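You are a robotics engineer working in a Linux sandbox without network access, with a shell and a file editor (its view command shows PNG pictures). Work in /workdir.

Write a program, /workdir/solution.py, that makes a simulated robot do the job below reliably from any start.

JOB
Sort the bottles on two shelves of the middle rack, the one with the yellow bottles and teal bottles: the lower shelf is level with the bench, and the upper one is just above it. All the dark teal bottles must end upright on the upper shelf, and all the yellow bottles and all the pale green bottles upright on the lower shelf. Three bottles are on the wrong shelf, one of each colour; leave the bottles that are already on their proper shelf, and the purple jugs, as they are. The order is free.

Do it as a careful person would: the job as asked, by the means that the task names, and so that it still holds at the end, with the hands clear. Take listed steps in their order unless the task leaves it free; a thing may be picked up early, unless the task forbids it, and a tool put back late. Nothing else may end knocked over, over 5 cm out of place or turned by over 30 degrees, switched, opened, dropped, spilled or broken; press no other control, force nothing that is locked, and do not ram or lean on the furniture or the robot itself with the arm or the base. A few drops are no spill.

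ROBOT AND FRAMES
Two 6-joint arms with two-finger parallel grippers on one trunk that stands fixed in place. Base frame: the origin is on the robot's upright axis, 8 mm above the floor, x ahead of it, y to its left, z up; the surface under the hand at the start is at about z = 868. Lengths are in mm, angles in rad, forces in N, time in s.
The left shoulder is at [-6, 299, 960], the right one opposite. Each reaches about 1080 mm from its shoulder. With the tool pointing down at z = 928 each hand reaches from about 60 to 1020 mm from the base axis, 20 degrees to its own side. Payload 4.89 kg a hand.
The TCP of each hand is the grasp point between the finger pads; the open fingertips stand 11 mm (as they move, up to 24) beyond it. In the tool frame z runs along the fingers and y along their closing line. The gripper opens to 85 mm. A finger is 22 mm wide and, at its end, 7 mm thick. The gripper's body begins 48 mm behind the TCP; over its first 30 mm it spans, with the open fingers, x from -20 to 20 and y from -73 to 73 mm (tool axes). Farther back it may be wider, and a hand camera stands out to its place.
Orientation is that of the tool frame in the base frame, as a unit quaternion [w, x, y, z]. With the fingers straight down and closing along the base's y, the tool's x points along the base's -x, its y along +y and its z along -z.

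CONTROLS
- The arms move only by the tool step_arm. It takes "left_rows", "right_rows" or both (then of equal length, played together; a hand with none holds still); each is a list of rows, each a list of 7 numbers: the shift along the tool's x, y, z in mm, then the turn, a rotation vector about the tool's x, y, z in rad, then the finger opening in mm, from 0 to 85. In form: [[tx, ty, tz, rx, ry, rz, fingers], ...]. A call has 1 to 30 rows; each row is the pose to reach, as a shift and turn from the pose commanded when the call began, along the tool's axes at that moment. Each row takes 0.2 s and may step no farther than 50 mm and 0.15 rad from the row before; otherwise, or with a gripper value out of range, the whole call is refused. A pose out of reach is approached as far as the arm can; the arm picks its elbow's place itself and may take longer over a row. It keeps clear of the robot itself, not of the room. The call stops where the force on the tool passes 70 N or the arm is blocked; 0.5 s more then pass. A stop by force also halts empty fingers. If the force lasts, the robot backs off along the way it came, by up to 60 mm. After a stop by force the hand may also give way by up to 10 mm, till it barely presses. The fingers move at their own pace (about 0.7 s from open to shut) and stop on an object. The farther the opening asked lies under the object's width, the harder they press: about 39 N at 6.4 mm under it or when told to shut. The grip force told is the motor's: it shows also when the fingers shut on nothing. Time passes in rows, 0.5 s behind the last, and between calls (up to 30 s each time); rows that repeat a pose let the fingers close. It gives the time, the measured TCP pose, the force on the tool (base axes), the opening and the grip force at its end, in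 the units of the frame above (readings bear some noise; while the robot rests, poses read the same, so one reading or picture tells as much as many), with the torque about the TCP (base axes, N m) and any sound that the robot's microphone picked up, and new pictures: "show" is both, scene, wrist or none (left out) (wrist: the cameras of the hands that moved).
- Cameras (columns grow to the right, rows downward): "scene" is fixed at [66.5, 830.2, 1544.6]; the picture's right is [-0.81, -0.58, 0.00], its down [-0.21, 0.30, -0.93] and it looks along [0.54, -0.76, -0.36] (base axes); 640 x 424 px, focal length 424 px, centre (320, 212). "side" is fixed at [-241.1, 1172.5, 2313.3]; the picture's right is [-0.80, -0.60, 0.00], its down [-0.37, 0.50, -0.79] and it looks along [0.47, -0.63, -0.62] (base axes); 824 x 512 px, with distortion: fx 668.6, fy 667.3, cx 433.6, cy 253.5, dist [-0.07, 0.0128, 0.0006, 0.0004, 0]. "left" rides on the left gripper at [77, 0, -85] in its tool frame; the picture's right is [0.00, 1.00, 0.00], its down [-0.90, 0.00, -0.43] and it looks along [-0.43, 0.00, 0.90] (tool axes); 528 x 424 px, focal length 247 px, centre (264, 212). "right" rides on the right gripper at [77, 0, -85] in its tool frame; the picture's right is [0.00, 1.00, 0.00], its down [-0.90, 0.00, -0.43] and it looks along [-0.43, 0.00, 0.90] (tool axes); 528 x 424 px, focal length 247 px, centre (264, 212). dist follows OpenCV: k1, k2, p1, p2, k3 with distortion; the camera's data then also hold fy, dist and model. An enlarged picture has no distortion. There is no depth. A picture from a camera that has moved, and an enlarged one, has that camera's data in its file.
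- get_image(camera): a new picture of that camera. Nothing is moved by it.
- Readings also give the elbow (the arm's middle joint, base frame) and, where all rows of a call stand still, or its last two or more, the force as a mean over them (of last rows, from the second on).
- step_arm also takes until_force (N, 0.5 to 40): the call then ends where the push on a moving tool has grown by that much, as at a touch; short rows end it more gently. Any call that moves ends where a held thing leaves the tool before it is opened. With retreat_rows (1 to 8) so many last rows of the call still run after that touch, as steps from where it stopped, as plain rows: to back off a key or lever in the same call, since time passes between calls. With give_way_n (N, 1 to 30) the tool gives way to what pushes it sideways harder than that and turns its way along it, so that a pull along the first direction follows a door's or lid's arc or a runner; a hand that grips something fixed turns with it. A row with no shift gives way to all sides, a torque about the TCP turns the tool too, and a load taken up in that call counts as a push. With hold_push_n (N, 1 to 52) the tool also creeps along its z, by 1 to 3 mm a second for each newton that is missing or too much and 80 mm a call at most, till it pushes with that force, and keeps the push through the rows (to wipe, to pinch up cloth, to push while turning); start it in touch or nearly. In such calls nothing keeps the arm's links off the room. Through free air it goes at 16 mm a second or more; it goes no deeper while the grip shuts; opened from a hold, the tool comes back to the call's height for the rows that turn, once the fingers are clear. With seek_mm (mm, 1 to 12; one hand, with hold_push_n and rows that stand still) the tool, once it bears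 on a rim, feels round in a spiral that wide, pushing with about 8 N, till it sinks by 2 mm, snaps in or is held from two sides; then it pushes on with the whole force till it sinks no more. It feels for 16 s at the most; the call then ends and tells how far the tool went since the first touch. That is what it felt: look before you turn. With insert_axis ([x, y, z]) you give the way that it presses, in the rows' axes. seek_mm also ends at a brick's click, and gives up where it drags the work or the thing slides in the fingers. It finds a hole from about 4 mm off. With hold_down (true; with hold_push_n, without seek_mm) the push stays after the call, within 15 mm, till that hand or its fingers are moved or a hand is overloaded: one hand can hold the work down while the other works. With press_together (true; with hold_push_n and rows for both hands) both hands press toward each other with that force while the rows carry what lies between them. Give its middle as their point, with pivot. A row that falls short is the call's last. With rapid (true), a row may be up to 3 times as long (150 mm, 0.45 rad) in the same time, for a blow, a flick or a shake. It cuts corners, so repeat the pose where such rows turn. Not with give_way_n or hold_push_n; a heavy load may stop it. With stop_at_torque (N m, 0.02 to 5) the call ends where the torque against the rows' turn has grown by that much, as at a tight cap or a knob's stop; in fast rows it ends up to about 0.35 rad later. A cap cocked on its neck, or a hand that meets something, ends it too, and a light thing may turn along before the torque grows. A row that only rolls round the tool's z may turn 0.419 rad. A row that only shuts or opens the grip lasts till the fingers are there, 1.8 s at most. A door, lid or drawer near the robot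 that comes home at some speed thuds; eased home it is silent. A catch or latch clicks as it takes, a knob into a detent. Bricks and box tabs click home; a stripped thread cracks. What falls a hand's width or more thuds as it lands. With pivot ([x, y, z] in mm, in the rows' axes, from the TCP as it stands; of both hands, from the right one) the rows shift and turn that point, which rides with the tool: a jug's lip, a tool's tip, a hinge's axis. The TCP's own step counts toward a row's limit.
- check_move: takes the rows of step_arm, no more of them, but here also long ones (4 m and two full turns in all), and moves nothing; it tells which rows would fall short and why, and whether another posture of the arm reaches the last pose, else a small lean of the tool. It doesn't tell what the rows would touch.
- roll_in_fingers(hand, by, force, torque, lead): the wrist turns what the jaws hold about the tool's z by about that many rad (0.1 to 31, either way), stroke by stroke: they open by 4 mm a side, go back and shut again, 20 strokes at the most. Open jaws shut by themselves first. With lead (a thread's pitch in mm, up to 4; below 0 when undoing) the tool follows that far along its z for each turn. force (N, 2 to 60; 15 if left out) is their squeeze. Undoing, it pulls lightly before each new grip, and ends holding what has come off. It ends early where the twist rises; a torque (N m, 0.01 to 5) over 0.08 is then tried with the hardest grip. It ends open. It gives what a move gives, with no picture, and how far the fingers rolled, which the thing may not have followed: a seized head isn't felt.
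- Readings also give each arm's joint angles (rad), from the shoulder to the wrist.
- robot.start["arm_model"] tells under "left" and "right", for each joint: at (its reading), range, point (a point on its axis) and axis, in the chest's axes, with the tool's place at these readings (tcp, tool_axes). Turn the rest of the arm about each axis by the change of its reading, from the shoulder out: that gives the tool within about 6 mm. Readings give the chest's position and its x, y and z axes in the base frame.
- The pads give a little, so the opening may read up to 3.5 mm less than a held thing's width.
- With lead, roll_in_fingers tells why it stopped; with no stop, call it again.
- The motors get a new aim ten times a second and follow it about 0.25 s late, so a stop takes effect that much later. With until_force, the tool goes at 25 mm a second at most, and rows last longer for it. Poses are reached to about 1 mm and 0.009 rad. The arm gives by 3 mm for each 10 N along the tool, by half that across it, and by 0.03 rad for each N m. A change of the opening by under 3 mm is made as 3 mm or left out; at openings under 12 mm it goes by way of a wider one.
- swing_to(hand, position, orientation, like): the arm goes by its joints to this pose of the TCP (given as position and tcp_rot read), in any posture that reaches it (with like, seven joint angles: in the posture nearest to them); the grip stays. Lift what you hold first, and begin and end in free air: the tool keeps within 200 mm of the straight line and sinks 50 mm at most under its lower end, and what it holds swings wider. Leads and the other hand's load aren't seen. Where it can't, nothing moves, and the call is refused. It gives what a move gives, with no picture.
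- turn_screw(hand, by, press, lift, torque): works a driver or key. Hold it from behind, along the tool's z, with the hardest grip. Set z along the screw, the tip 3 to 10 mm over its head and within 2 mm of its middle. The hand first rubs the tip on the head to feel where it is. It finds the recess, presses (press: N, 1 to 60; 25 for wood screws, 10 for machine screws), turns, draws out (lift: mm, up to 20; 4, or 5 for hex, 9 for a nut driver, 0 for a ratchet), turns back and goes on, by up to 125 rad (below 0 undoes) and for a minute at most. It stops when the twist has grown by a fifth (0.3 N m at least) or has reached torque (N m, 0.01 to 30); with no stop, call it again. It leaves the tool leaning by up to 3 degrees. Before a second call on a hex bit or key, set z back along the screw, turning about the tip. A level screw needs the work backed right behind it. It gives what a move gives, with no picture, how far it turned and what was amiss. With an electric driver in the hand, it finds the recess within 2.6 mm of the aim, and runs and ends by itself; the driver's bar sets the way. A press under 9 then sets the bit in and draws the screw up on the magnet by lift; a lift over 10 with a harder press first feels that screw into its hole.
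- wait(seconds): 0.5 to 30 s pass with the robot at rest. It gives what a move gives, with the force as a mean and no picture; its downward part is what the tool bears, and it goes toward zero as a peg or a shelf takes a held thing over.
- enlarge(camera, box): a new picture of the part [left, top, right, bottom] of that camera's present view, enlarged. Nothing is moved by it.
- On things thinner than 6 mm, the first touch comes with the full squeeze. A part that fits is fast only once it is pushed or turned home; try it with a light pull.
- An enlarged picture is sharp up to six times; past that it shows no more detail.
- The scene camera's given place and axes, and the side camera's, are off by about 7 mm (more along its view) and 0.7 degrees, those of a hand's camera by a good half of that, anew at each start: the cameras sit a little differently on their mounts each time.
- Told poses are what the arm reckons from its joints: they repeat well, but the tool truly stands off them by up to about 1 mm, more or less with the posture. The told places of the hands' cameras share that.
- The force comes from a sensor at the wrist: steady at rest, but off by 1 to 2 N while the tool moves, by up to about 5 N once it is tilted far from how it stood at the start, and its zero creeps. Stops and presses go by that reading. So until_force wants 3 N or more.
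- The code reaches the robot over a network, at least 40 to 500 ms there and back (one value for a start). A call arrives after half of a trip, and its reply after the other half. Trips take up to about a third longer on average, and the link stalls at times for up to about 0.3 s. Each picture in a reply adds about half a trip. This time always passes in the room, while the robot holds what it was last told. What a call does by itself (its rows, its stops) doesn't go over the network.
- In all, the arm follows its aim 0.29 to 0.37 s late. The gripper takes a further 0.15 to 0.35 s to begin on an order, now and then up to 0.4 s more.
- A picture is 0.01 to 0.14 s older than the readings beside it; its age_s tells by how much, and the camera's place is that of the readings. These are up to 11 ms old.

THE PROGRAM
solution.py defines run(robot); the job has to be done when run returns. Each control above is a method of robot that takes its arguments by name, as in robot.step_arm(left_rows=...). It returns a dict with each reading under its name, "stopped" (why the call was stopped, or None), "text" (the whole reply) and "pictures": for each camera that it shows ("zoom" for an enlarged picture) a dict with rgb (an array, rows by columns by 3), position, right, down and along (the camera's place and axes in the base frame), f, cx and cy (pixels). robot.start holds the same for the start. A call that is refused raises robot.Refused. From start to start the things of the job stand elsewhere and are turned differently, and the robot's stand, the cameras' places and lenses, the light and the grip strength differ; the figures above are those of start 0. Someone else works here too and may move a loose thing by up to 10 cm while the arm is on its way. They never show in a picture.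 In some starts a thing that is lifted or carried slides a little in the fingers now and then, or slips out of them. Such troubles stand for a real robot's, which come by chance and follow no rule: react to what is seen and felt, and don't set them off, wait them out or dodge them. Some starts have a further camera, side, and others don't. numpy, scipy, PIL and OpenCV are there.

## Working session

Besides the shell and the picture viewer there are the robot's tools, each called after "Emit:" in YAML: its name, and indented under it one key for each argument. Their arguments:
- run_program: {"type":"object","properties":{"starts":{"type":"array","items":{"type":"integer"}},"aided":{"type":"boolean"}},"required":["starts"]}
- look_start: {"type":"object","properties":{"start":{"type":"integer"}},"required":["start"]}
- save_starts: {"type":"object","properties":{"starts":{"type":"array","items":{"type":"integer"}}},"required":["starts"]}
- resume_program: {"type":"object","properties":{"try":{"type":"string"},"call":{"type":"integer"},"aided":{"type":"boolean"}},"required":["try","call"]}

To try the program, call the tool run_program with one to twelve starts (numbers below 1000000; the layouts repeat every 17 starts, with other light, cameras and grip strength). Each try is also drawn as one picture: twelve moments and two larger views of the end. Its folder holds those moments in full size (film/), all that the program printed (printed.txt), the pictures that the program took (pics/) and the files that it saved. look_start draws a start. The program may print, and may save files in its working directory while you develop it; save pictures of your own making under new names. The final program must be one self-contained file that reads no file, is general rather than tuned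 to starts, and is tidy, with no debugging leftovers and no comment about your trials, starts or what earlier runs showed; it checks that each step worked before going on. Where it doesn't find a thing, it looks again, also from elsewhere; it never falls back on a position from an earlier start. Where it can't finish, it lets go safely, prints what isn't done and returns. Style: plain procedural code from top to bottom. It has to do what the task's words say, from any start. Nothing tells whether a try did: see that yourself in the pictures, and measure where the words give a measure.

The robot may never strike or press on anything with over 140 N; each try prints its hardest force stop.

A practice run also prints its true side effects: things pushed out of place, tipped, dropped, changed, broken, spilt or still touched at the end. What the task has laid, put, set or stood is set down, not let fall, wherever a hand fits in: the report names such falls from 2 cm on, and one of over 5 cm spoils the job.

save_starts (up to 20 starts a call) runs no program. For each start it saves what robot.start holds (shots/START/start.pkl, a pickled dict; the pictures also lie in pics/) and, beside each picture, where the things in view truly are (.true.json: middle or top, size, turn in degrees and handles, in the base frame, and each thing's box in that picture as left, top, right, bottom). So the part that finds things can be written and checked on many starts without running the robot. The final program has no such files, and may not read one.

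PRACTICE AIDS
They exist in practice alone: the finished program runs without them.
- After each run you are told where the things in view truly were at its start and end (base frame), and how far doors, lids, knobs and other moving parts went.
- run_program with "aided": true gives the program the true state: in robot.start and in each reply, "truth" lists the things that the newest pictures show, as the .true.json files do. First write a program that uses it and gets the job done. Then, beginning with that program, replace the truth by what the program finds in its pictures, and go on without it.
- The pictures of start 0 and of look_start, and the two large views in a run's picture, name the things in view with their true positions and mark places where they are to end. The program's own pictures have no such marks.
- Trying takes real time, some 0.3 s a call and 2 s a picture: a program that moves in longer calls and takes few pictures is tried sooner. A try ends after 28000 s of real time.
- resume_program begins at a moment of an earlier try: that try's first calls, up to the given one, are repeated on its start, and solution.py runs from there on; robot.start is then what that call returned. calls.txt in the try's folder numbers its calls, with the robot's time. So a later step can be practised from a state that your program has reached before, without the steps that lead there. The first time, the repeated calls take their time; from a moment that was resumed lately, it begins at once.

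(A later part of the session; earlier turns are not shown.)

```bash
cd /workdir && ls && cat build.sh && wc -l src/* dev/* && cat src/a_head.py src/b_see.py
```

```text
__pycache__
build.sh
dev
pics
runs
shots
solution.py
src
start0
truth.py
#!/bin/sh
cd /workdir; cat src/*.py > solution.py; for f in "$@"; do cat dev/$f.py >> solution.py; done; python3 -m py_compile solution.py
   27 src/a_head.py
  309 src/b_see.py
  101 src/c_arm.py
  169 src/d_plan.py
  319 src/e_job.py
  110 dev/aided1.py
   41 dev/base0.py
   12 dev/col.py
   27 dev/common.py
   52 dev/debug.py
    8 dev/mont.py
   18 dev/rect.py
   18 dev/slides.py
   37 dev/stats.py
   16 dev/t_close.py
    8 dev/t_front.py
   15 dev/t_hist.py
   12 dev/t_pad.py
   10 dev/t_survey.py
 1309 total
"""Sorts the bottles of the middle rack: teal ones up, yellow and pale green ones down.

The hands work level, with their cameras on top. Bottles are found by fitting their outlines
to colour-classified pictures taken from several places. Lengths are in mm, angles in rad.
"""
import cv2
import numpy as np
from scipy.spatial.transform import Rotation

UP = np.array([0.0, 0.0, 1.0])
SIDE = {"left": 1, "right": -1}

LOWER, UPPER = 0, 1
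PROPER_SHELF = {"green": LOWER, "yellow": LOWER, "teal": UPPER}
ROUGH_BENCH_Z = 873.0
SHELF_PITCH = 374.0
SHELF_LIP = 35.0
HEADROOM = 300.0        # from a shelf up to the price cards that hang from the next one

OPEN, SHUT = 85.0, 0.0
FAST, CARRY, SLOW = 240.0, 200.0, 100.0         # top speeds, mm/s
GRIP_HEIGHT = {"green": 114.0, "yellow": 120.0, "teal": 100.0}
COLLAR = np.array([21.0, 0.0, 184.0])           # the teal bottle's round neck, from its foot
LIFT = 20.0
OUTSIDE = -95.0         # depth in the rack at which a hand and its bottle are clear of the shelves

HAND_LENGTH, WRIST_RISE, WRIST_OFFSET, ARM_LENGTH = 242.0, 100.0, 134.0, 817.0

# ---------------------------------------------------------------- what the things look like

GREY, UNSEEN, DARK, WHITE, BROWN, BEIGE, YELLOW, LIME, LEAF, MINT, SHEEN, TEAL, PURPLE = range(13)

# Colour, and its ranges of hue (degrees), saturation and brightness, as logs against the room's grey.
COLOUR_RULES = [
    (DARK, (0, 360), (0.0, 0.12), (-9.0, 0.1)),
    (WHITE, (25, 75), (0.07, 0.33), (0.6, 9.0)),
    (BROWN, (0, 27), (0.19, 0.8), (-0.8, 9.0)),
    (BEIGE, (27, 54), (0.24, 0.55), (0.0, 9.0)),
    (YELLOW, (27, 54), (0.55, 9.0), (0.0, 9.0)),
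    (LIME, (54, 68), (0.35, 9.0), (-0.2, 9.0)),
    (LEAF, (68, 88), (0.3, 9.0), (-0.6, 9.0)),
    (MINT, (88, 152), (0.09, 0.4), (0.1, 9.0)),
    (SHEEN, (152, 196), (0.17, 0.4), (-0.6, 9.0)),
    (TEAL, (160, 195), (0.36, 9.0), (-1.0, 9.0)),
    (PURPLE, (243, 315), (0.06, 0.32), (0.2, 9.0)),
]

# How much a colour speaks for a part of a thing; other colours speak against it.
PART_COLOURS = {
    "yellow": {YELLOW: 1, LIME: 1, BEIGE: -0.5},
    "brown cap": {BROWN: 1.5, BEIGE: 0},
    "teal": {TEAL: 1.3, SHEEN: 0.3, MINT: 0},
    "teal label": {TEAL: 1.3, SHEEN: 0, MINT: 0.7, LEAF: 0, BROWN: 0, WHITE: 0, BEIGE: 0.2},
    "beige cap": {BEIGE: 1.5, WHITE: -0.3},
    "green": {MINT: 1},
    "white label": {WHITE: 0.8, MINT: 0, BEIGE: 0, GREY: -0.4, DARK: -0.8},
    "black cap": {DARK: 0.5, GREY: 0},
    "purple": {PURPLE: 1.2},
    "purple label": {PURPLE: 1.2, WHITE: 0.5, BEIGE: 0.5, LIME: 0, LEAF: 0.5, GREY: -0.5, DARK: -0.5},
    "green cap": {LEAF: 1.5, LIME: 0.5},
}
PARTS = [None, *PART_COLOURS]
GAIN = np.array([[0 if part is None or colour == UNSEEN else PART_COLOURS[part].get(colour, -1)
                  for colour in range(PURPLE + 1)] for part in PARTS], np.float32)

# Cross sections from the foot up: height, shift along the long side, half length, half
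# thickness, and the part that ends there.
SECTIONS = {
    "yellow": [(0, 0, 32, 18, None), (8, 0, 37.5, 23, "yellow"), (55, 0, 34, 21.5, "yellow"),
               (130, 0, 34, 21.5, "yellow"), (172, 0, 37, 22.5, "yellow"), (193, 0, 35.5, 21.5, "yellow"),
               (208, 0, 20, 18.5, "yellow"), (209, 0, 18, 18, "brown cap"), (243, 0, 16, 16, "brown cap")],
    "teal": [(0, 0, 37, 18, None), (8, 0, 42, 22.5, "teal label"), (70, 0, 46.5, 24.5, "teal label"),
             (120, 2, 45, 22.5, "teal label"), (150, 15.5, 31, 19, "teal"), (162, 21, 23, 17.5, "teal"),
             (174, 21, 16.5, 16.5, "teal"), (190, 21, 16, 16, "beige cap"), (191, 21, 10, 9, "beige cap"),
             (212, 7, 5, 5, "beige cap")],
    "green": [(0, 0, 29, 29, None), (7, 0, 35, 35, "green"), (22, 0, 35, 35, "green"),
              (81, 0, 35, 35, "white label"), (98, 0, 34.5, 34.5, "green"), (114, 0, 29, 29, "green"),
              (133, 0, 34, 34, "green"), (156, 0, 32.5, 32.5, "green"), (173, 0, 26, 26, "green"),
              (186, 0, 15, 15, "green"), (206, 0, 14.5, 14.5, "black cap")],
    "jug": [(0, 0, 48, 23, None), (22, 0, 58.5, 29, "purple"), (170, 0, 58.5, 29, "purple label"),
            (198, 0, 56, 28, "purple"), (215, 4, 42, 23, "purple"), (226, 6, 16.5, 16.5, "purple"),
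            (253, 6, 16, 16, "green cap")],
}


def ring(height, shift, length, thickness):
    """Points round a cross section: a circle, or a rounded oblong where the section is flat."""
    angle = np.linspace(0, 2 * np.pi, 24, endpoint=False)
    unit = np.c_[np.cos(angle), np.sin(angle)]
    unit = np.sign(unit) * np.abs(unit) ** max(0.66, thickness / length)
    return np.c_[shift + length * unit[:, 0], thickness * unit[:, 1], np.full(len(angle), height)]


RINGS = {kind: np.array([ring(*section[:4]) for section in sections]) for kind, sections in SECTIONS.items()}


# ---------------------------------------------------------------- geometry

def turned(yaw, pitch=0.0, roll=0.0):
    return Rotation.from_euler("ZYX", [yaw, pitch, roll]).as_matrix()


def heading(yaw):
    return np.array([np.cos(yaw), np.sin(yaw), 0.0])


def wrapped(angle, period=2 * np.pi):
    return (angle + period / 2) % period - period / 2


def apart(a, b):
    """Distance between two points, as seen from above."""
    return float(np.hypot(a[0] - b[0], a[1] - b[1]))


def yaw_of(thing):
    return float(np.arctan2(thing["axes"][1, 0], thing["axes"][0, 0]))


def surface_points(thing):
    return RINGS[thing["kind"]] @ thing["axes"].T + thing["foot"]


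# ---------------------------------------------------------------- reading pictures

# Outline of one half of the open gripper in its own camera, in focal lengths from the picture's centre.
GRIPPER_OUTLINE = np.array([[0, 0.66], [0.44, 0.66], [0.44, 0.48], [0.33, 0.36], [0.33, 0.14], [0.47, 0.14],
                            [0.65, 0.39], [2, 0.46], [2, 2], [0, 2]])


def make_view(picture, hidden_by=()):
    """A hand camera's picture with each pixel's colour named, leaving out the gripper and what it holds."""
    view = {"position": np.array(picture["position"], float), "f": picture["f"],
            "axes": np.array([picture["right"], picture["down"], picture["along"]], float),
            "centre": np.array([picture["cx"], picture["cy"]]) - 0.5,
            "colours": np.full(picture["rgb"].shape[:2], GREY, np.uint8)}
    view = without(view, hidden_by, 25)
    colours = view["colours"]
    seen = colours != UNSEEN
    red, green, blue = cv2.split(np.log(cv2.GaussianBlur(picture["rgb"].astype(np.float32), (0, 0), 0.9) + 6))
    channels = red - (green + blue) / 2, 0.866 * (green - blue), np.maximum(np.maximum(red, green), blue)
    warm, fresh, bright = (channel - np.median(channel[seen]) for channel in channels)
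    measures = np.degrees(np.arctan2(fresh, warm)) % 360, np.hypot(warm, fresh), bright
    for colour, *ranges in COLOUR_RULES:
        fits = [(value >= low) & (value <= high) for value, (low, high) in zip(measures, ranges)]
        colours[np.all(fits, axis=0) & seen] = colour
    for side in (1, -1):
        cv2.fillPoly(colours, [np.int32(GRIPPER_OUTLINE * [side, 1] * view["f"] + view["centre"])], UNSEEN)
    view["bright"] = bright
    return view


def project(view, points):
    local = (points - view["position"]) @ view["axes"].T
    return local[..., :2] / np.maximum(local[..., 2:], 10.0) * view["f"] + view["centre"]


def sample(image, pixels, outside):
    column, row = np.rint(pixels[..., 0]).astype(int), np.rint(pixels[..., 1]).astype(int)
    height, width = image.shape
    inside = (column >= 0) & (column < width) & (row >= 0) & (row < height)
    return np.where(inside, image[row.clip(0, height - 1), column.clip(0, width - 1)], outside)


def draw(view, thing):
    """The window of the picture that the thing covers, and which of its parts shows at each pixel."""
    pixels = project(view, surface_points(thing))
    size = view["colours"].shape[::-1]
    low = np.clip(np.floor(pixels.min(axis=(0, 1))), 0, size).astype(int)
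    high = np.clip(np.ceil(pixels.max(axis=(0, 1))) + 1, 0, size).astype(int)
    parts = np.zeros((high - low)[::-1], np.uint8)
    if parts.size:
        corners = np.int32((pixels - low) * 16)
        for index, section in enumerate(SECTIONS[thing["kind"]][1:]):
            hull = cv2.convexHull(corners[index:index + 2].reshape(-1, 2))
            cv2.fillConvexPoly(parts, hull, PARTS.index(section[4]), cv2.LINE_8, 4)
    return (slice(low[1], high[1]), slice(low[0], high[0])), parts


def without(view, things, margin=3):
    """The view with these things' pixels left out."""
    covered = np.zeros_like(view["colours"])
    for thing in things:
        window, parts = draw(view, thing)
        covered[window] |= parts
    covered = cv2.dilate(covered, np.ones((margin, margin), np.uint8))
    return {**view, "colours": np.where(covered > 0, UNSEEN, view["colours"]).astype(np.uint8)}


def evidence(views, thing):
    """For each view, the pixels that speak for the thing less those against it, and the pixels seen of it."""
    counts = []
    for view in views:
        window, parts = draw(view, thing)
        colours = view["colours"][window]
        counts.append((GAIN[parts, colours].sum(), np.count_nonzero((parts > 0) & (colours != UNSEEN))))
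    return np.array(counts, float).T


def climb(score, steps, halvings):
    """Pattern search from zero along the given steps; returns the best offset and its score."""
    steps = np.array(steps, float)
    best = np.zeros(steps.shape[1])
    most = score(best)
    for _ in range(halvings):
        for _ in range(8):
            before = most
            for step in steps:
                for trial in (best + step, best - step):
                    value = score(trial)
                    if value > most:
                        best, most = trial, value
                        break
            if most == before:
                break
        steps = steps / 2
    return best, most


def rated(views, thing):
    """The thing with its match (1 is perfect) and the area in mm^2 that supports it in an average view."""
    support, seen = evidence(views, thing)
    middle = thing["foot"] + 100 * thing["axes"][:, 2]
    pixel = np.array([(middle - view["position"]) @ view["axes"][2] / view["f"] for view in views])
    return {**thing, "match": support.sum() / max(seen.sum(), 1), "area": np.mean(support * pixel ** 2)}


def fit_standing(views, guess, halvings=4, free_height=True):
    """The place and turn near the guess at which an upright thing best fits the views."""
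    def moved(thing, offset):
        return {**thing, "foot": thing["foot"] + offset[:3], "axes": turned(yaw_of(thing) + offset[3])}

    def improved(thing, scale, rounds):
        offset, most = climb(lambda o: evidence(views, moved(thing, o))[0].sum(), np.array(steps) * scale, rounds)
        return most, moved(thing, offset)

    ray = guess["foot"] + 100 * UP - np.mean([view["position"] for view in views], axis=0)
    ray = ray / np.linalg.norm(ray) * [1, 1, free_height]
    steps = [[-8 * ray[1], 8 * ray[0], 0, 0], [*(20 * ray), 0]]
    if free_height:
        steps.append([0, 0, 6, 0])
    if guess["kind"] != "green":
        steps.append([0, 0, 0, 0.3])
    starts = {"green": [0], "jug": [0, 1.57], "yellow": [0, 0.8, 1.57, 2.4], "teal": np.arange(6) * 1.05}
    rough = [improved(moved(guess, np.array([0, 0, 0, yaw])), 1, 2) for yaw in starts[guess["kind"]]]
    best = max(rough, key=lambda pair: pair[0])[1]
    return rated(views, improved(best, 0.5, halvings - 1)[1])


def cutout(kind, yaw):
    """Points spread evenly over a thing's outline as it faces the robot, and the part at each."""
    sections = SECTIONS[kind]
    heights = [section[0] for section in sections]
    across = (RINGS[kind] @ turned(yaw).T)[..., 1]
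    points, parts = [], []
    for count, z in enumerate(np.arange(6, heights[-1], 14)):
        low, high = np.interp(z, heights, across.min(axis=1)), np.interp(z, heights, across.max(axis=1))
        for y in np.arange(-72 + 9 * (count % 2), 72, 18):
            if low < y < high:
                points.append([0, y, z])
                parts.append(PARTS.index(sections[np.searchsorted(heights, z)][4]))
    return np.array(points, np.float32), np.array(parts)


def find_standing(views, z, kinds, low, high, known=()):
    """All things of these kinds that stand at about height z between two corners, the clearest first."""
    grid = np.mgrid[low[0]:high[0]:18, low[1]:high[1]:12].reshape(2, -1).T
    grid = np.c_[grid, np.full(len(grid), z)]
    yaws = {"green": [0], "jug": [1.57], "yellow": [0, 1.57], "teal": [0, 1.57, -1.57]}
    searches = [{"kind": kind, "yaw": yaw, "feet": grid, "cutout": cutout(kind, yaw)}
                for kind in kinds for yaw in yaws[kind]]
    views = [without(view, known) for view in views]
    found = []
    for _ in range(30):
        most, guess = 5.0, None
        for search in searches:
            points, parts = search["cutout"]
            points = search["feet"][:, None] + points
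            scores = np.mean([GAIN[parts, sample(view["colours"], project(view, points), UNSEEN)].sum(axis=1)
                              for view in views], axis=0)
            if scores.size and scores.max() > most:
                most = scores.max()
                guess = {"kind": search["kind"], "foot": search["feet"][scores.argmax()],
                         "axes": turned(search["yaw"])}
            search["feet"] = search["feet"][scores > -0.3 * len(parts)]
        if guess is None:
            break
        thing = fit_standing(views, guess, 3)
        if thing["match"] > 0.35 and thing["area"] > 1000 and abs(thing["foot"][2] - z) < 30:
            found.append(thing)
            views = [without(view, [thing]) for view in views]
        for search in searches:
            if search["kind"] == guess["kind"]:
                search["feet"] = search["feet"][np.linalg.norm(search["feet"] - guess["foot"], axis=1) > 40]
    return found


def mount_error(views, tcp, tool):
    """How far the camera sits from its told place, in tool axes, by the bright edges of the open fingers.

    The views are of one hand; tcp and tool give its pose in the last of them.
    """
    def contrast(offsets, reach):
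        lengthwise = [(y, z) for z in np.linspace(-23, 6, 10) for y in (44.5 + reach, 49.5 - reach)]
        beside = [(y, z) for z in np.linspace(-23, 6, 10) for y in (44.5 - reach, 49.5 + reach)]
        on = lengthwise + [(y, -26.5 + reach) for y in (46, 47, 48)] + [(47, 8 - 2 * reach)] * 3
        off = beside + [(y, -26.5 - reach) for y in (46, 47, 48)] + [(47, 8 + 2 * reach)] * 3
        points = np.array([[[11, side * y, z] for side in (1, -1) for y, z in spots] for spots in (on, off)])
        pixels = project(views[-1], (points - offsets[..., None, None, :]) @ tool.T + tcp)
        values = sample(bright, (pixels + 0.5) * 4 - 0.5, 0.0).mean(axis=-1)
        return values[..., 0] - values[..., 1]

    bright = cv2.resize(np.mean([view["bright"] for view in views], axis=0), None, fx=4, fy=4)
    offsets = np.mgrid[-14:14.1, -14:14.1, -14:14.1].reshape(3, -1).T
    rough = offsets[contrast(offsets, 1.2).argmax()]
    steps = 0.5 * np.array([[1, 0, 0], [0, 1, 0], [0, 0, 1], [-1, 0, 1]])
    fine, most = climb(lambda offset: contrast(rough + offset, 0.5), steps, 3)
    return rough + fine if most > 0.15 else np.zeros(3)


def find_front(views, heights, things):
    """The rack's front: where it crosses the base's x axis and how it is turned, by the shelves' edges."""
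    lines = [heights[LOWER], heights[UPPER], heights[UPPER] - SHELF_LIP]
    feet = np.array([thing["foot"] for thing in things])
    ys = np.linspace(feet[:, 1].min(), feet[:, 1].max(), 60)
    edges = [np.minimum(np.abs(cv2.Sobel(view["bright"], cv2.CV_32F, 0, 1)), 1.0) * (view["colours"] != UNSEEN)
             for view in views]
    best = (-1.0, None, None)
    for yaw in np.arange(-0.3, 0.3, 0.006):
        xs = np.min(feet[:, 0] + feet[:, 1] * np.tan(yaw)) - np.arange(-10, 130, 2.0)
        points = np.stack(np.broadcast_arrays(xs[:, None] - ys * np.tan(yaw), ys, 0.0), axis=-1)
        scores = sum(np.max([sample(edge, project(view, points + (z + slack) * UP), 0.0).mean(axis=1)
                             for slack in (-3, 0, 3)], axis=0) ** 0.5
                     for view, edge in zip(views, edges) for z in lines)
        best = max(best, (scores.max(), xs[scores.argmax()], yaw))
    return best[1], best[2]
```

```bash
cd /workdir && cat src/c_arm.py src/d_plan.py
```

```text
# ---------------------------------------------------------------- moving the arms

def level(yaw, pitch=0.0):
    """Tool axes with the fingers along yaw, dipped by pitch, and the camera on top."""
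    return turned(yaw, pitch) @ np.array([[0.0, 0.0, 1.0], [0.0, -1.0, 0.0], [1.0, 0.0, 0.0]])


def pose(rig, hand):
    w, x, y, z = rig["now"][hand + "_tcp_rot"]
    return np.array(rig["now"][hand + "_position"], float), Rotation.from_quat([x, y, z, w]).as_matrix()


def width(rig, hand):
    return rig["now"][hand + "_grip_width"]


def is_holding(rig, hand):
    return rig["grip"][hand] == SHUT and width(rig, hand) > 15


def glide(rig, hand, position, tool, speed=FAST, **options):
    """One straight move with a soft start and end; returns why it was stopped, if it was."""
    start, axes = pose(rig, hand)
    shift = axes.T @ (position - start)
    turn = Rotation.from_matrix(axes.T @ tool).as_rotvec()
    length = max(np.linalg.norm(shift), 340 * np.linalg.norm(turn))
    count = int(np.ceil(1.5 * length / (0.2 * speed))) + 1
    if count > 30:
        halfway = axes @ Rotation.from_rotvec(turn / 2).as_matrix()
        return (glide(rig, hand, (start + position) / 2, halfway, speed, **options)
                or glide(rig, hand, position, tool, speed, **options))
    time = np.arange(1, count + 1) / count
    rows = np.c_[np.outer(time ** 2 * (3 - 2 * time), np.r_[shift, turn]), np.full(count, rig["grip"][hand])]
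    rig["now"] = rig["robot"].step_arm(**{hand + "_rows": rows.tolist()}, **options)
    return rig["now"]["stopped"]


def move(rig, hand, position, tool, speed=FAST, tolerance=4.0):
    """A straight move that has to arrive."""
    for _ in range(3):
        stopped = glide(rig, hand, position, tool, speed)
        if stopped:
            raise RuntimeError(stopped)
        if np.linalg.norm(pose(rig, hand)[0] - position) < tolerance:
            return
    raise RuntimeError(f"the {hand} hand fell short of its aim")


def set_grip(rig, hand, opening):
    if rig["grip"][hand] != opening:
        rig["grip"][hand] = float(opening)
        rig["now"] = rig["robot"].step_arm(**{hand + "_rows": [[0.0] * 6 + [float(opening)]]})


def look(rig, hand, hidden_by=()):
    picture = dict(rig["robot"].get_image(camera=hand)["pictures"][hand])
    picture["position"] = picture["position"] + pose(rig, hand)[1] @ rig["mount"][hand]
    return make_view(picture, hidden_by)


def tool_at(rig, hand, joints):
    """The TCP and tool axes at these joint angles."""
    model = rig["model"][hand]
    turn, shift = np.eye(3), np.array(rig["now"]["chest position"], float)
    for axis, point, zero, angle in zip(model["axis"], model["point"], model["at"], joints):
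        joint = Rotation.from_rotvec(np.array(axis) * (angle - zero)).as_matrix()
        shift = shift + turn @ (point - joint @ point)
        turn = turn @ joint
    return turn @ model["tcp"] + shift, turn @ np.transpose(model["tool_axes"])


def swing(rig, hand, goal):
    """Goes to a posture by the joints, in stages, so that the tool stays in the free air over the bench."""
    start = np.array(rig["now"][hand + "_joint angles"])
    for share in (1 / 3, 2 / 3, 1):
        joints = start + share * (np.array(goal) - start)
        position, tool = tool_at(rig, hand, joints)
        rig["now"] = rig["robot"].swing_to(hand=hand, position=position.tolist(), like=joints.tolist(),
                                           orientation=np.roll(Rotation.from_matrix(tool).as_quat(), 1).tolist())
        if np.abs(rig["now"][hand + "_joint angles"] - joints).max() > 0.2:
            raise RuntimeError(f"the {hand} wrist did not turn over")


def level_hands(rig):
    """Draws both hands back, and turns their wrists over so that they point at the rack."""
    for hand, side in SIDE.items():
        move(rig, hand, np.array([380.0, side * 300.0, 1400.0]), np.diag([-1.0, 1.0, -1.0]), tolerance=30)
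    for hand in SIDE:
        swing(rig, hand, [0.0, -0.5, 0.0, 1.7, -0.37, -1.57, 0.0])


def park(rig, hand):
    place = np.array([440.0, SIDE[hand] * 540.0, 1400.0])
    if np.linalg.norm(pose(rig, hand)[0] - place) > 40:
        move(rig, hand, place, level(SIDE[hand] * 0.6), tolerance=40)


def make_way_for(rig, hand):
    park(rig, "right" if hand == "left" else "left")


# ---------------------------------------------------------------- planning

def depth_of(rack, points):
    """How far behind the shelves' front edge."""
    return (points - rack["origin"]) @ heading(rack["yaw"])


def along_of(rack, points):
    """How far to the left along the shelves' front edge."""
    return (points - rack["origin"]) @ heading(rack["yaw"] + np.pi / 2)


def rack_point(rack, depth, along, z):
    return rack["origin"] + turned(rack["yaw"]) @ [depth, along, z]


def shelf_of(rack, point):
    return UPPER if point[2] > rack["z"][UPPER] - 40 else LOWER


def is_sorted(rack, thing):
    return (shelf_of(rack, thing["foot"]) == PROPER_SHELF[thing["kind"]] and thing["axes"][2, 2] > 0.95
            and depth_of(rack, thing["foot"]) > 40)


def all_but(things, thing):
    return [other for other in things if other is not thing]


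def footprint(thing):
    """Circles (x, y, radius) that cover the thing as seen from above."""
    sections = SECTIONS[thing["kind"]]
    if thing["axes"][2, 2] > 0.95:
        sections = [max(sections, key=lambda section: section[2])]
    return [[*(thing["foot"] + thing["axes"] @ [shift + end * (length - thickness), 0, z])[:2], thickness + 2]
            for z, shift, length, thickness, _ in sections for end in (-1, 1)]


def breadth(thing, yaws):
    """The thing's width at its grip height between fingers that point along each of the yaws."""
    heights = np.array([section[0] for section in SECTIONS[thing["kind"]]])
    points = surface_points(thing)[np.abs(heights - GRIP_HEIGHT[thing["kind"]]) <= 30].reshape(-1, 3)
    return np.ptp(points[:, :2] @ np.array([-np.sin(yaws), np.cos(yaws)]), axis=0)


def wrist_frame(rig, hand, tcp, along):
    """The wrist's middle, its up and outward directions, and the arm's spare reach, for a hand along this line."""
    base = np.add(rig["model"][hand]["point"][0], rig["now"]["chest position"])
    wrist = tcp - HAND_LENGTH * along
    x, y = wrist[..., 0] - base[0], wrist[..., 1] - base[1]
    plane = np.arctan2(y, x) + SIDE[hand] * np.arcsin(np.minimum(WRIST_OFFSET / np.hypot(x, y), 1))
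    left = np.stack([-np.sin(plane), np.cos(plane), 0 * plane], axis=-1)
    up = np.cross(along, left)
    up = up / np.linalg.norm(up, axis=-1, keepdims=True)
    outward = SIDE[hand] * left
    spare = ARM_LENGTH - np.linalg.norm(wrist + WRIST_RISE * up + WRIST_OFFSET * outward - base, axis=-1)
    return wrist, up, outward, spare


def ease(rig, rack, things, hand, tcps, yaws, pitch, opening, load=0.0):
    """How comfortably a hand gets straight in to each TCP (rows) at each yaw (columns).

    It is 0 at best, and minus infinity where the arm does not reach or would touch something.
    """
    tcps = np.reshape(tcps, (-1, 1, 3))
    ahead = np.stack([np.cos(yaws), np.sin(yaws), 0 * yaws], axis=-1)
    left = np.cross(UP, ahead)
    along = np.cos(pitch) * ahead - np.sin(pitch) * UP
    wrist, up, outward, spare = wrist_frame(rig, hand, tcps, along)
    half = np.reshape(opening, (-1, 1)) / 2
    finger = [(-8, half + 4, 6), (15, half + 5, 9), (40, half + 18, 13), (80, 54, 14)]
    balls = [(tcps - back * along + side * out * left, radius) for back, out, radius in finger for side in (1, -1)]
    balls += [(tcps - back * along, 42) for back in (110, 170, 250)] + [(tcps + 0 * along, load)]
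    balls += [(wrist + WRIST_RISE * up + out * outward, radius) for out, radius in ((0, 55), (80, 44), (145, 44))]
    circles = np.reshape([circle for thing in things for circle in footprint(thing)], (-1, 3))
    floor = rack["z"][shelf_of(rack, tcps[0, 0])]
    room = np.full(spare.shape, np.inf)
    for centre, radius in balls:
        offset = circles[:, :2] - centre[..., None, :2]
        before = np.maximum((offset * ahead[:, None, :2]).sum(axis=-1), 0)
        beside = (offset * left[:, None, :2]).sum(axis=-1)
        to_things = np.min(np.hypot(before, beside) - circles[:, 2], axis=-1, initial=np.inf)
        height = centre[..., 2] - floor
        to_shelves = np.maximum(-depth_of(rack, centre) - 12, np.minimum(height, HEADROOM - LIFT - height))
        to_bench = centre[..., 2] - rack["z"][LOWER] - 15
        room = np.minimum(room, np.min([to_things, to_shelves, to_bench], axis=0) - radius)
    comfort = (-80 * np.exp(-room / 18) - 40 * np.exp(-np.maximum(spare, 0) / 20)
               - 25 * (yaws - rack["yaw"]) ** 2 - 40 * abs(pitch))
    return np.where((room > 3) & (spare > 4), comfort, -np.inf)


def best_move(rig, rack, things, thing, shelf, pitches, wished):
    """The most comfortable way for one hand to stand the thing on a shelf, near one of the wished places."""
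    kind, others = thing["kind"], all_but(things, thing)
    rise = GRIP_HEIGHT[kind] * UP
    yaws = rack["yaw"] + np.linspace(-0.75, 0.75, 31)
    openings = np.minimum(breadth(thing, yaws) + 26, OPEN)
    askew = np.abs(wrapped(yaws - yaw_of(thing), np.pi))
    must_turn = (askew > 0.2) & (kind == "teal")
    openings[must_turn] = 75.0
    awkward = {"green": 0 * askew, "yellow": np.minimum(60 * askew ** 2, 6 + 120 * (np.pi / 2 - askew) ** 2),
               "teal": np.where(must_turn, 30 + 5 * askew, 300 * askew ** 2)}[kind]
    spots = np.array([rack_point(rack, depth, along, rack["z"][shelf]) for depth in (70, 95, 130)
                      for along in np.arange(*rack["span"], 15)])
    remote = 0.03 * np.min([np.linalg.norm((spots - place)[:, :2], axis=1) for place in wished], axis=0)
    remote = remote + 0.1 * np.abs(depth_of(rack, spots) - 85)
    best = None
    for hand in SIDE:
        for pitch in pitches:
            picks = ease(rig, rack, others, hand, thing["foot"] + rise, yaws, pitch, openings)[0] - awkward
            pick = picks.argmax()
            if np.isinf(picks[pick]):
                continue
            places = ease(rig, rack, others, hand, spots + rise, yaws[1::2], pitch, openings[pick] + 12, 58)
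            places = places - remote[:, None]
            spot, place = np.unravel_index(places.argmax(), places.shape)
            worth = picks[pick] + places[spot, place]
            if np.isfinite(worth) and (best is None or worth > best["worth"]):
                best = {"worth": worth, "thing": thing, "hand": hand, "pitch": pitch, "yaw": yaws[pick],
                        "opening": openings[pick], "must_turn": must_turn[pick],
                        "spot": spots[spot], "spot_yaw": yaws[1::2][place]}
    return best


def best_order(rig, rack, things, strays, first=None):
    """The worth and the moves of the most comfortable order in which to sort the strays."""
    best = (-1000.0 * len(strays), [])
    for thing in [first] if first else strays:
        fellows = [other["foot"] for other in things if other["kind"] == thing["kind"] and is_sorted(rack, other)]
        plan = best_move(rig, rack, things, thing, PROPER_SHELF[thing["kind"]], (0.0, -0.12),
                         fellows or [thing["foot"]])
        if plan:
            placed = {**thing, "foot": plan["spot"], "axes": turned(plan["spot_yaw"] - plan["yaw"]) @ thing["axes"]}
            worth, rest = best_order(rig, rack, all_but(things, thing) + [placed], all_but(strays, thing))
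            if worth + plan["worth"] > best[0]:
                best = (worth + plan["worth"], [plan] + rest)
    return best


def next_move(rig, rack, strays, first=None):
    """The next move: to a bottle's proper shelf, or else to a handier place on the shelf where it is."""
    plans = best_order(rig, rack, rack["things"], strays, first)[1]
    for thing in [first] if first else strays:
        if not any(plans):
            handy = rack_point(rack, 0, np.sign(thing["foot"][1]) * 120, 0)
            plans = [best_move(rig, rack, rack["things"], thing, shelf_of(rack, thing["foot"]),
                               (0.0, -0.15, -0.3, -0.45), [handy])]
    return plans[0]


def best_turn(rig, rack, thing, wanted):
    """The hand, its pitch and its two yaws that turn a teal bottle by its neck, as far as wanted if they can."""
    yaws = rack["yaw"] + np.linspace(-0.9, 0.9, 37)
    neck = thing["foot"] + thing["axes"] @ COLLAR
    pitch = -0.17
    options = []
    for hand in SIDE:
        comfort = ease(rig, rack, all_but(rack["things"], thing), hand,
                       [neck, thing["foot"] + turned(wanted) @ (neck - thing["foot"])], yaws, pitch, 70.0).min(axis=0)
        for start, end in np.ndindex(len(yaws), len(yaws)):
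            worst = comfort[min(start, end):max(start, end) + 1].min()
            left_over = abs(wanted - yaws[end] + yaws[start])
            if np.isfinite(worst) and left_over < abs(wanted) - 0.1:
                options.append((worst - 150 * left_over, hand, pitch, yaws[start], yaws[end]))
    if not options:
        raise RuntimeError("there is no room to turn the teal bottle")
    return max(options)[1:]
```

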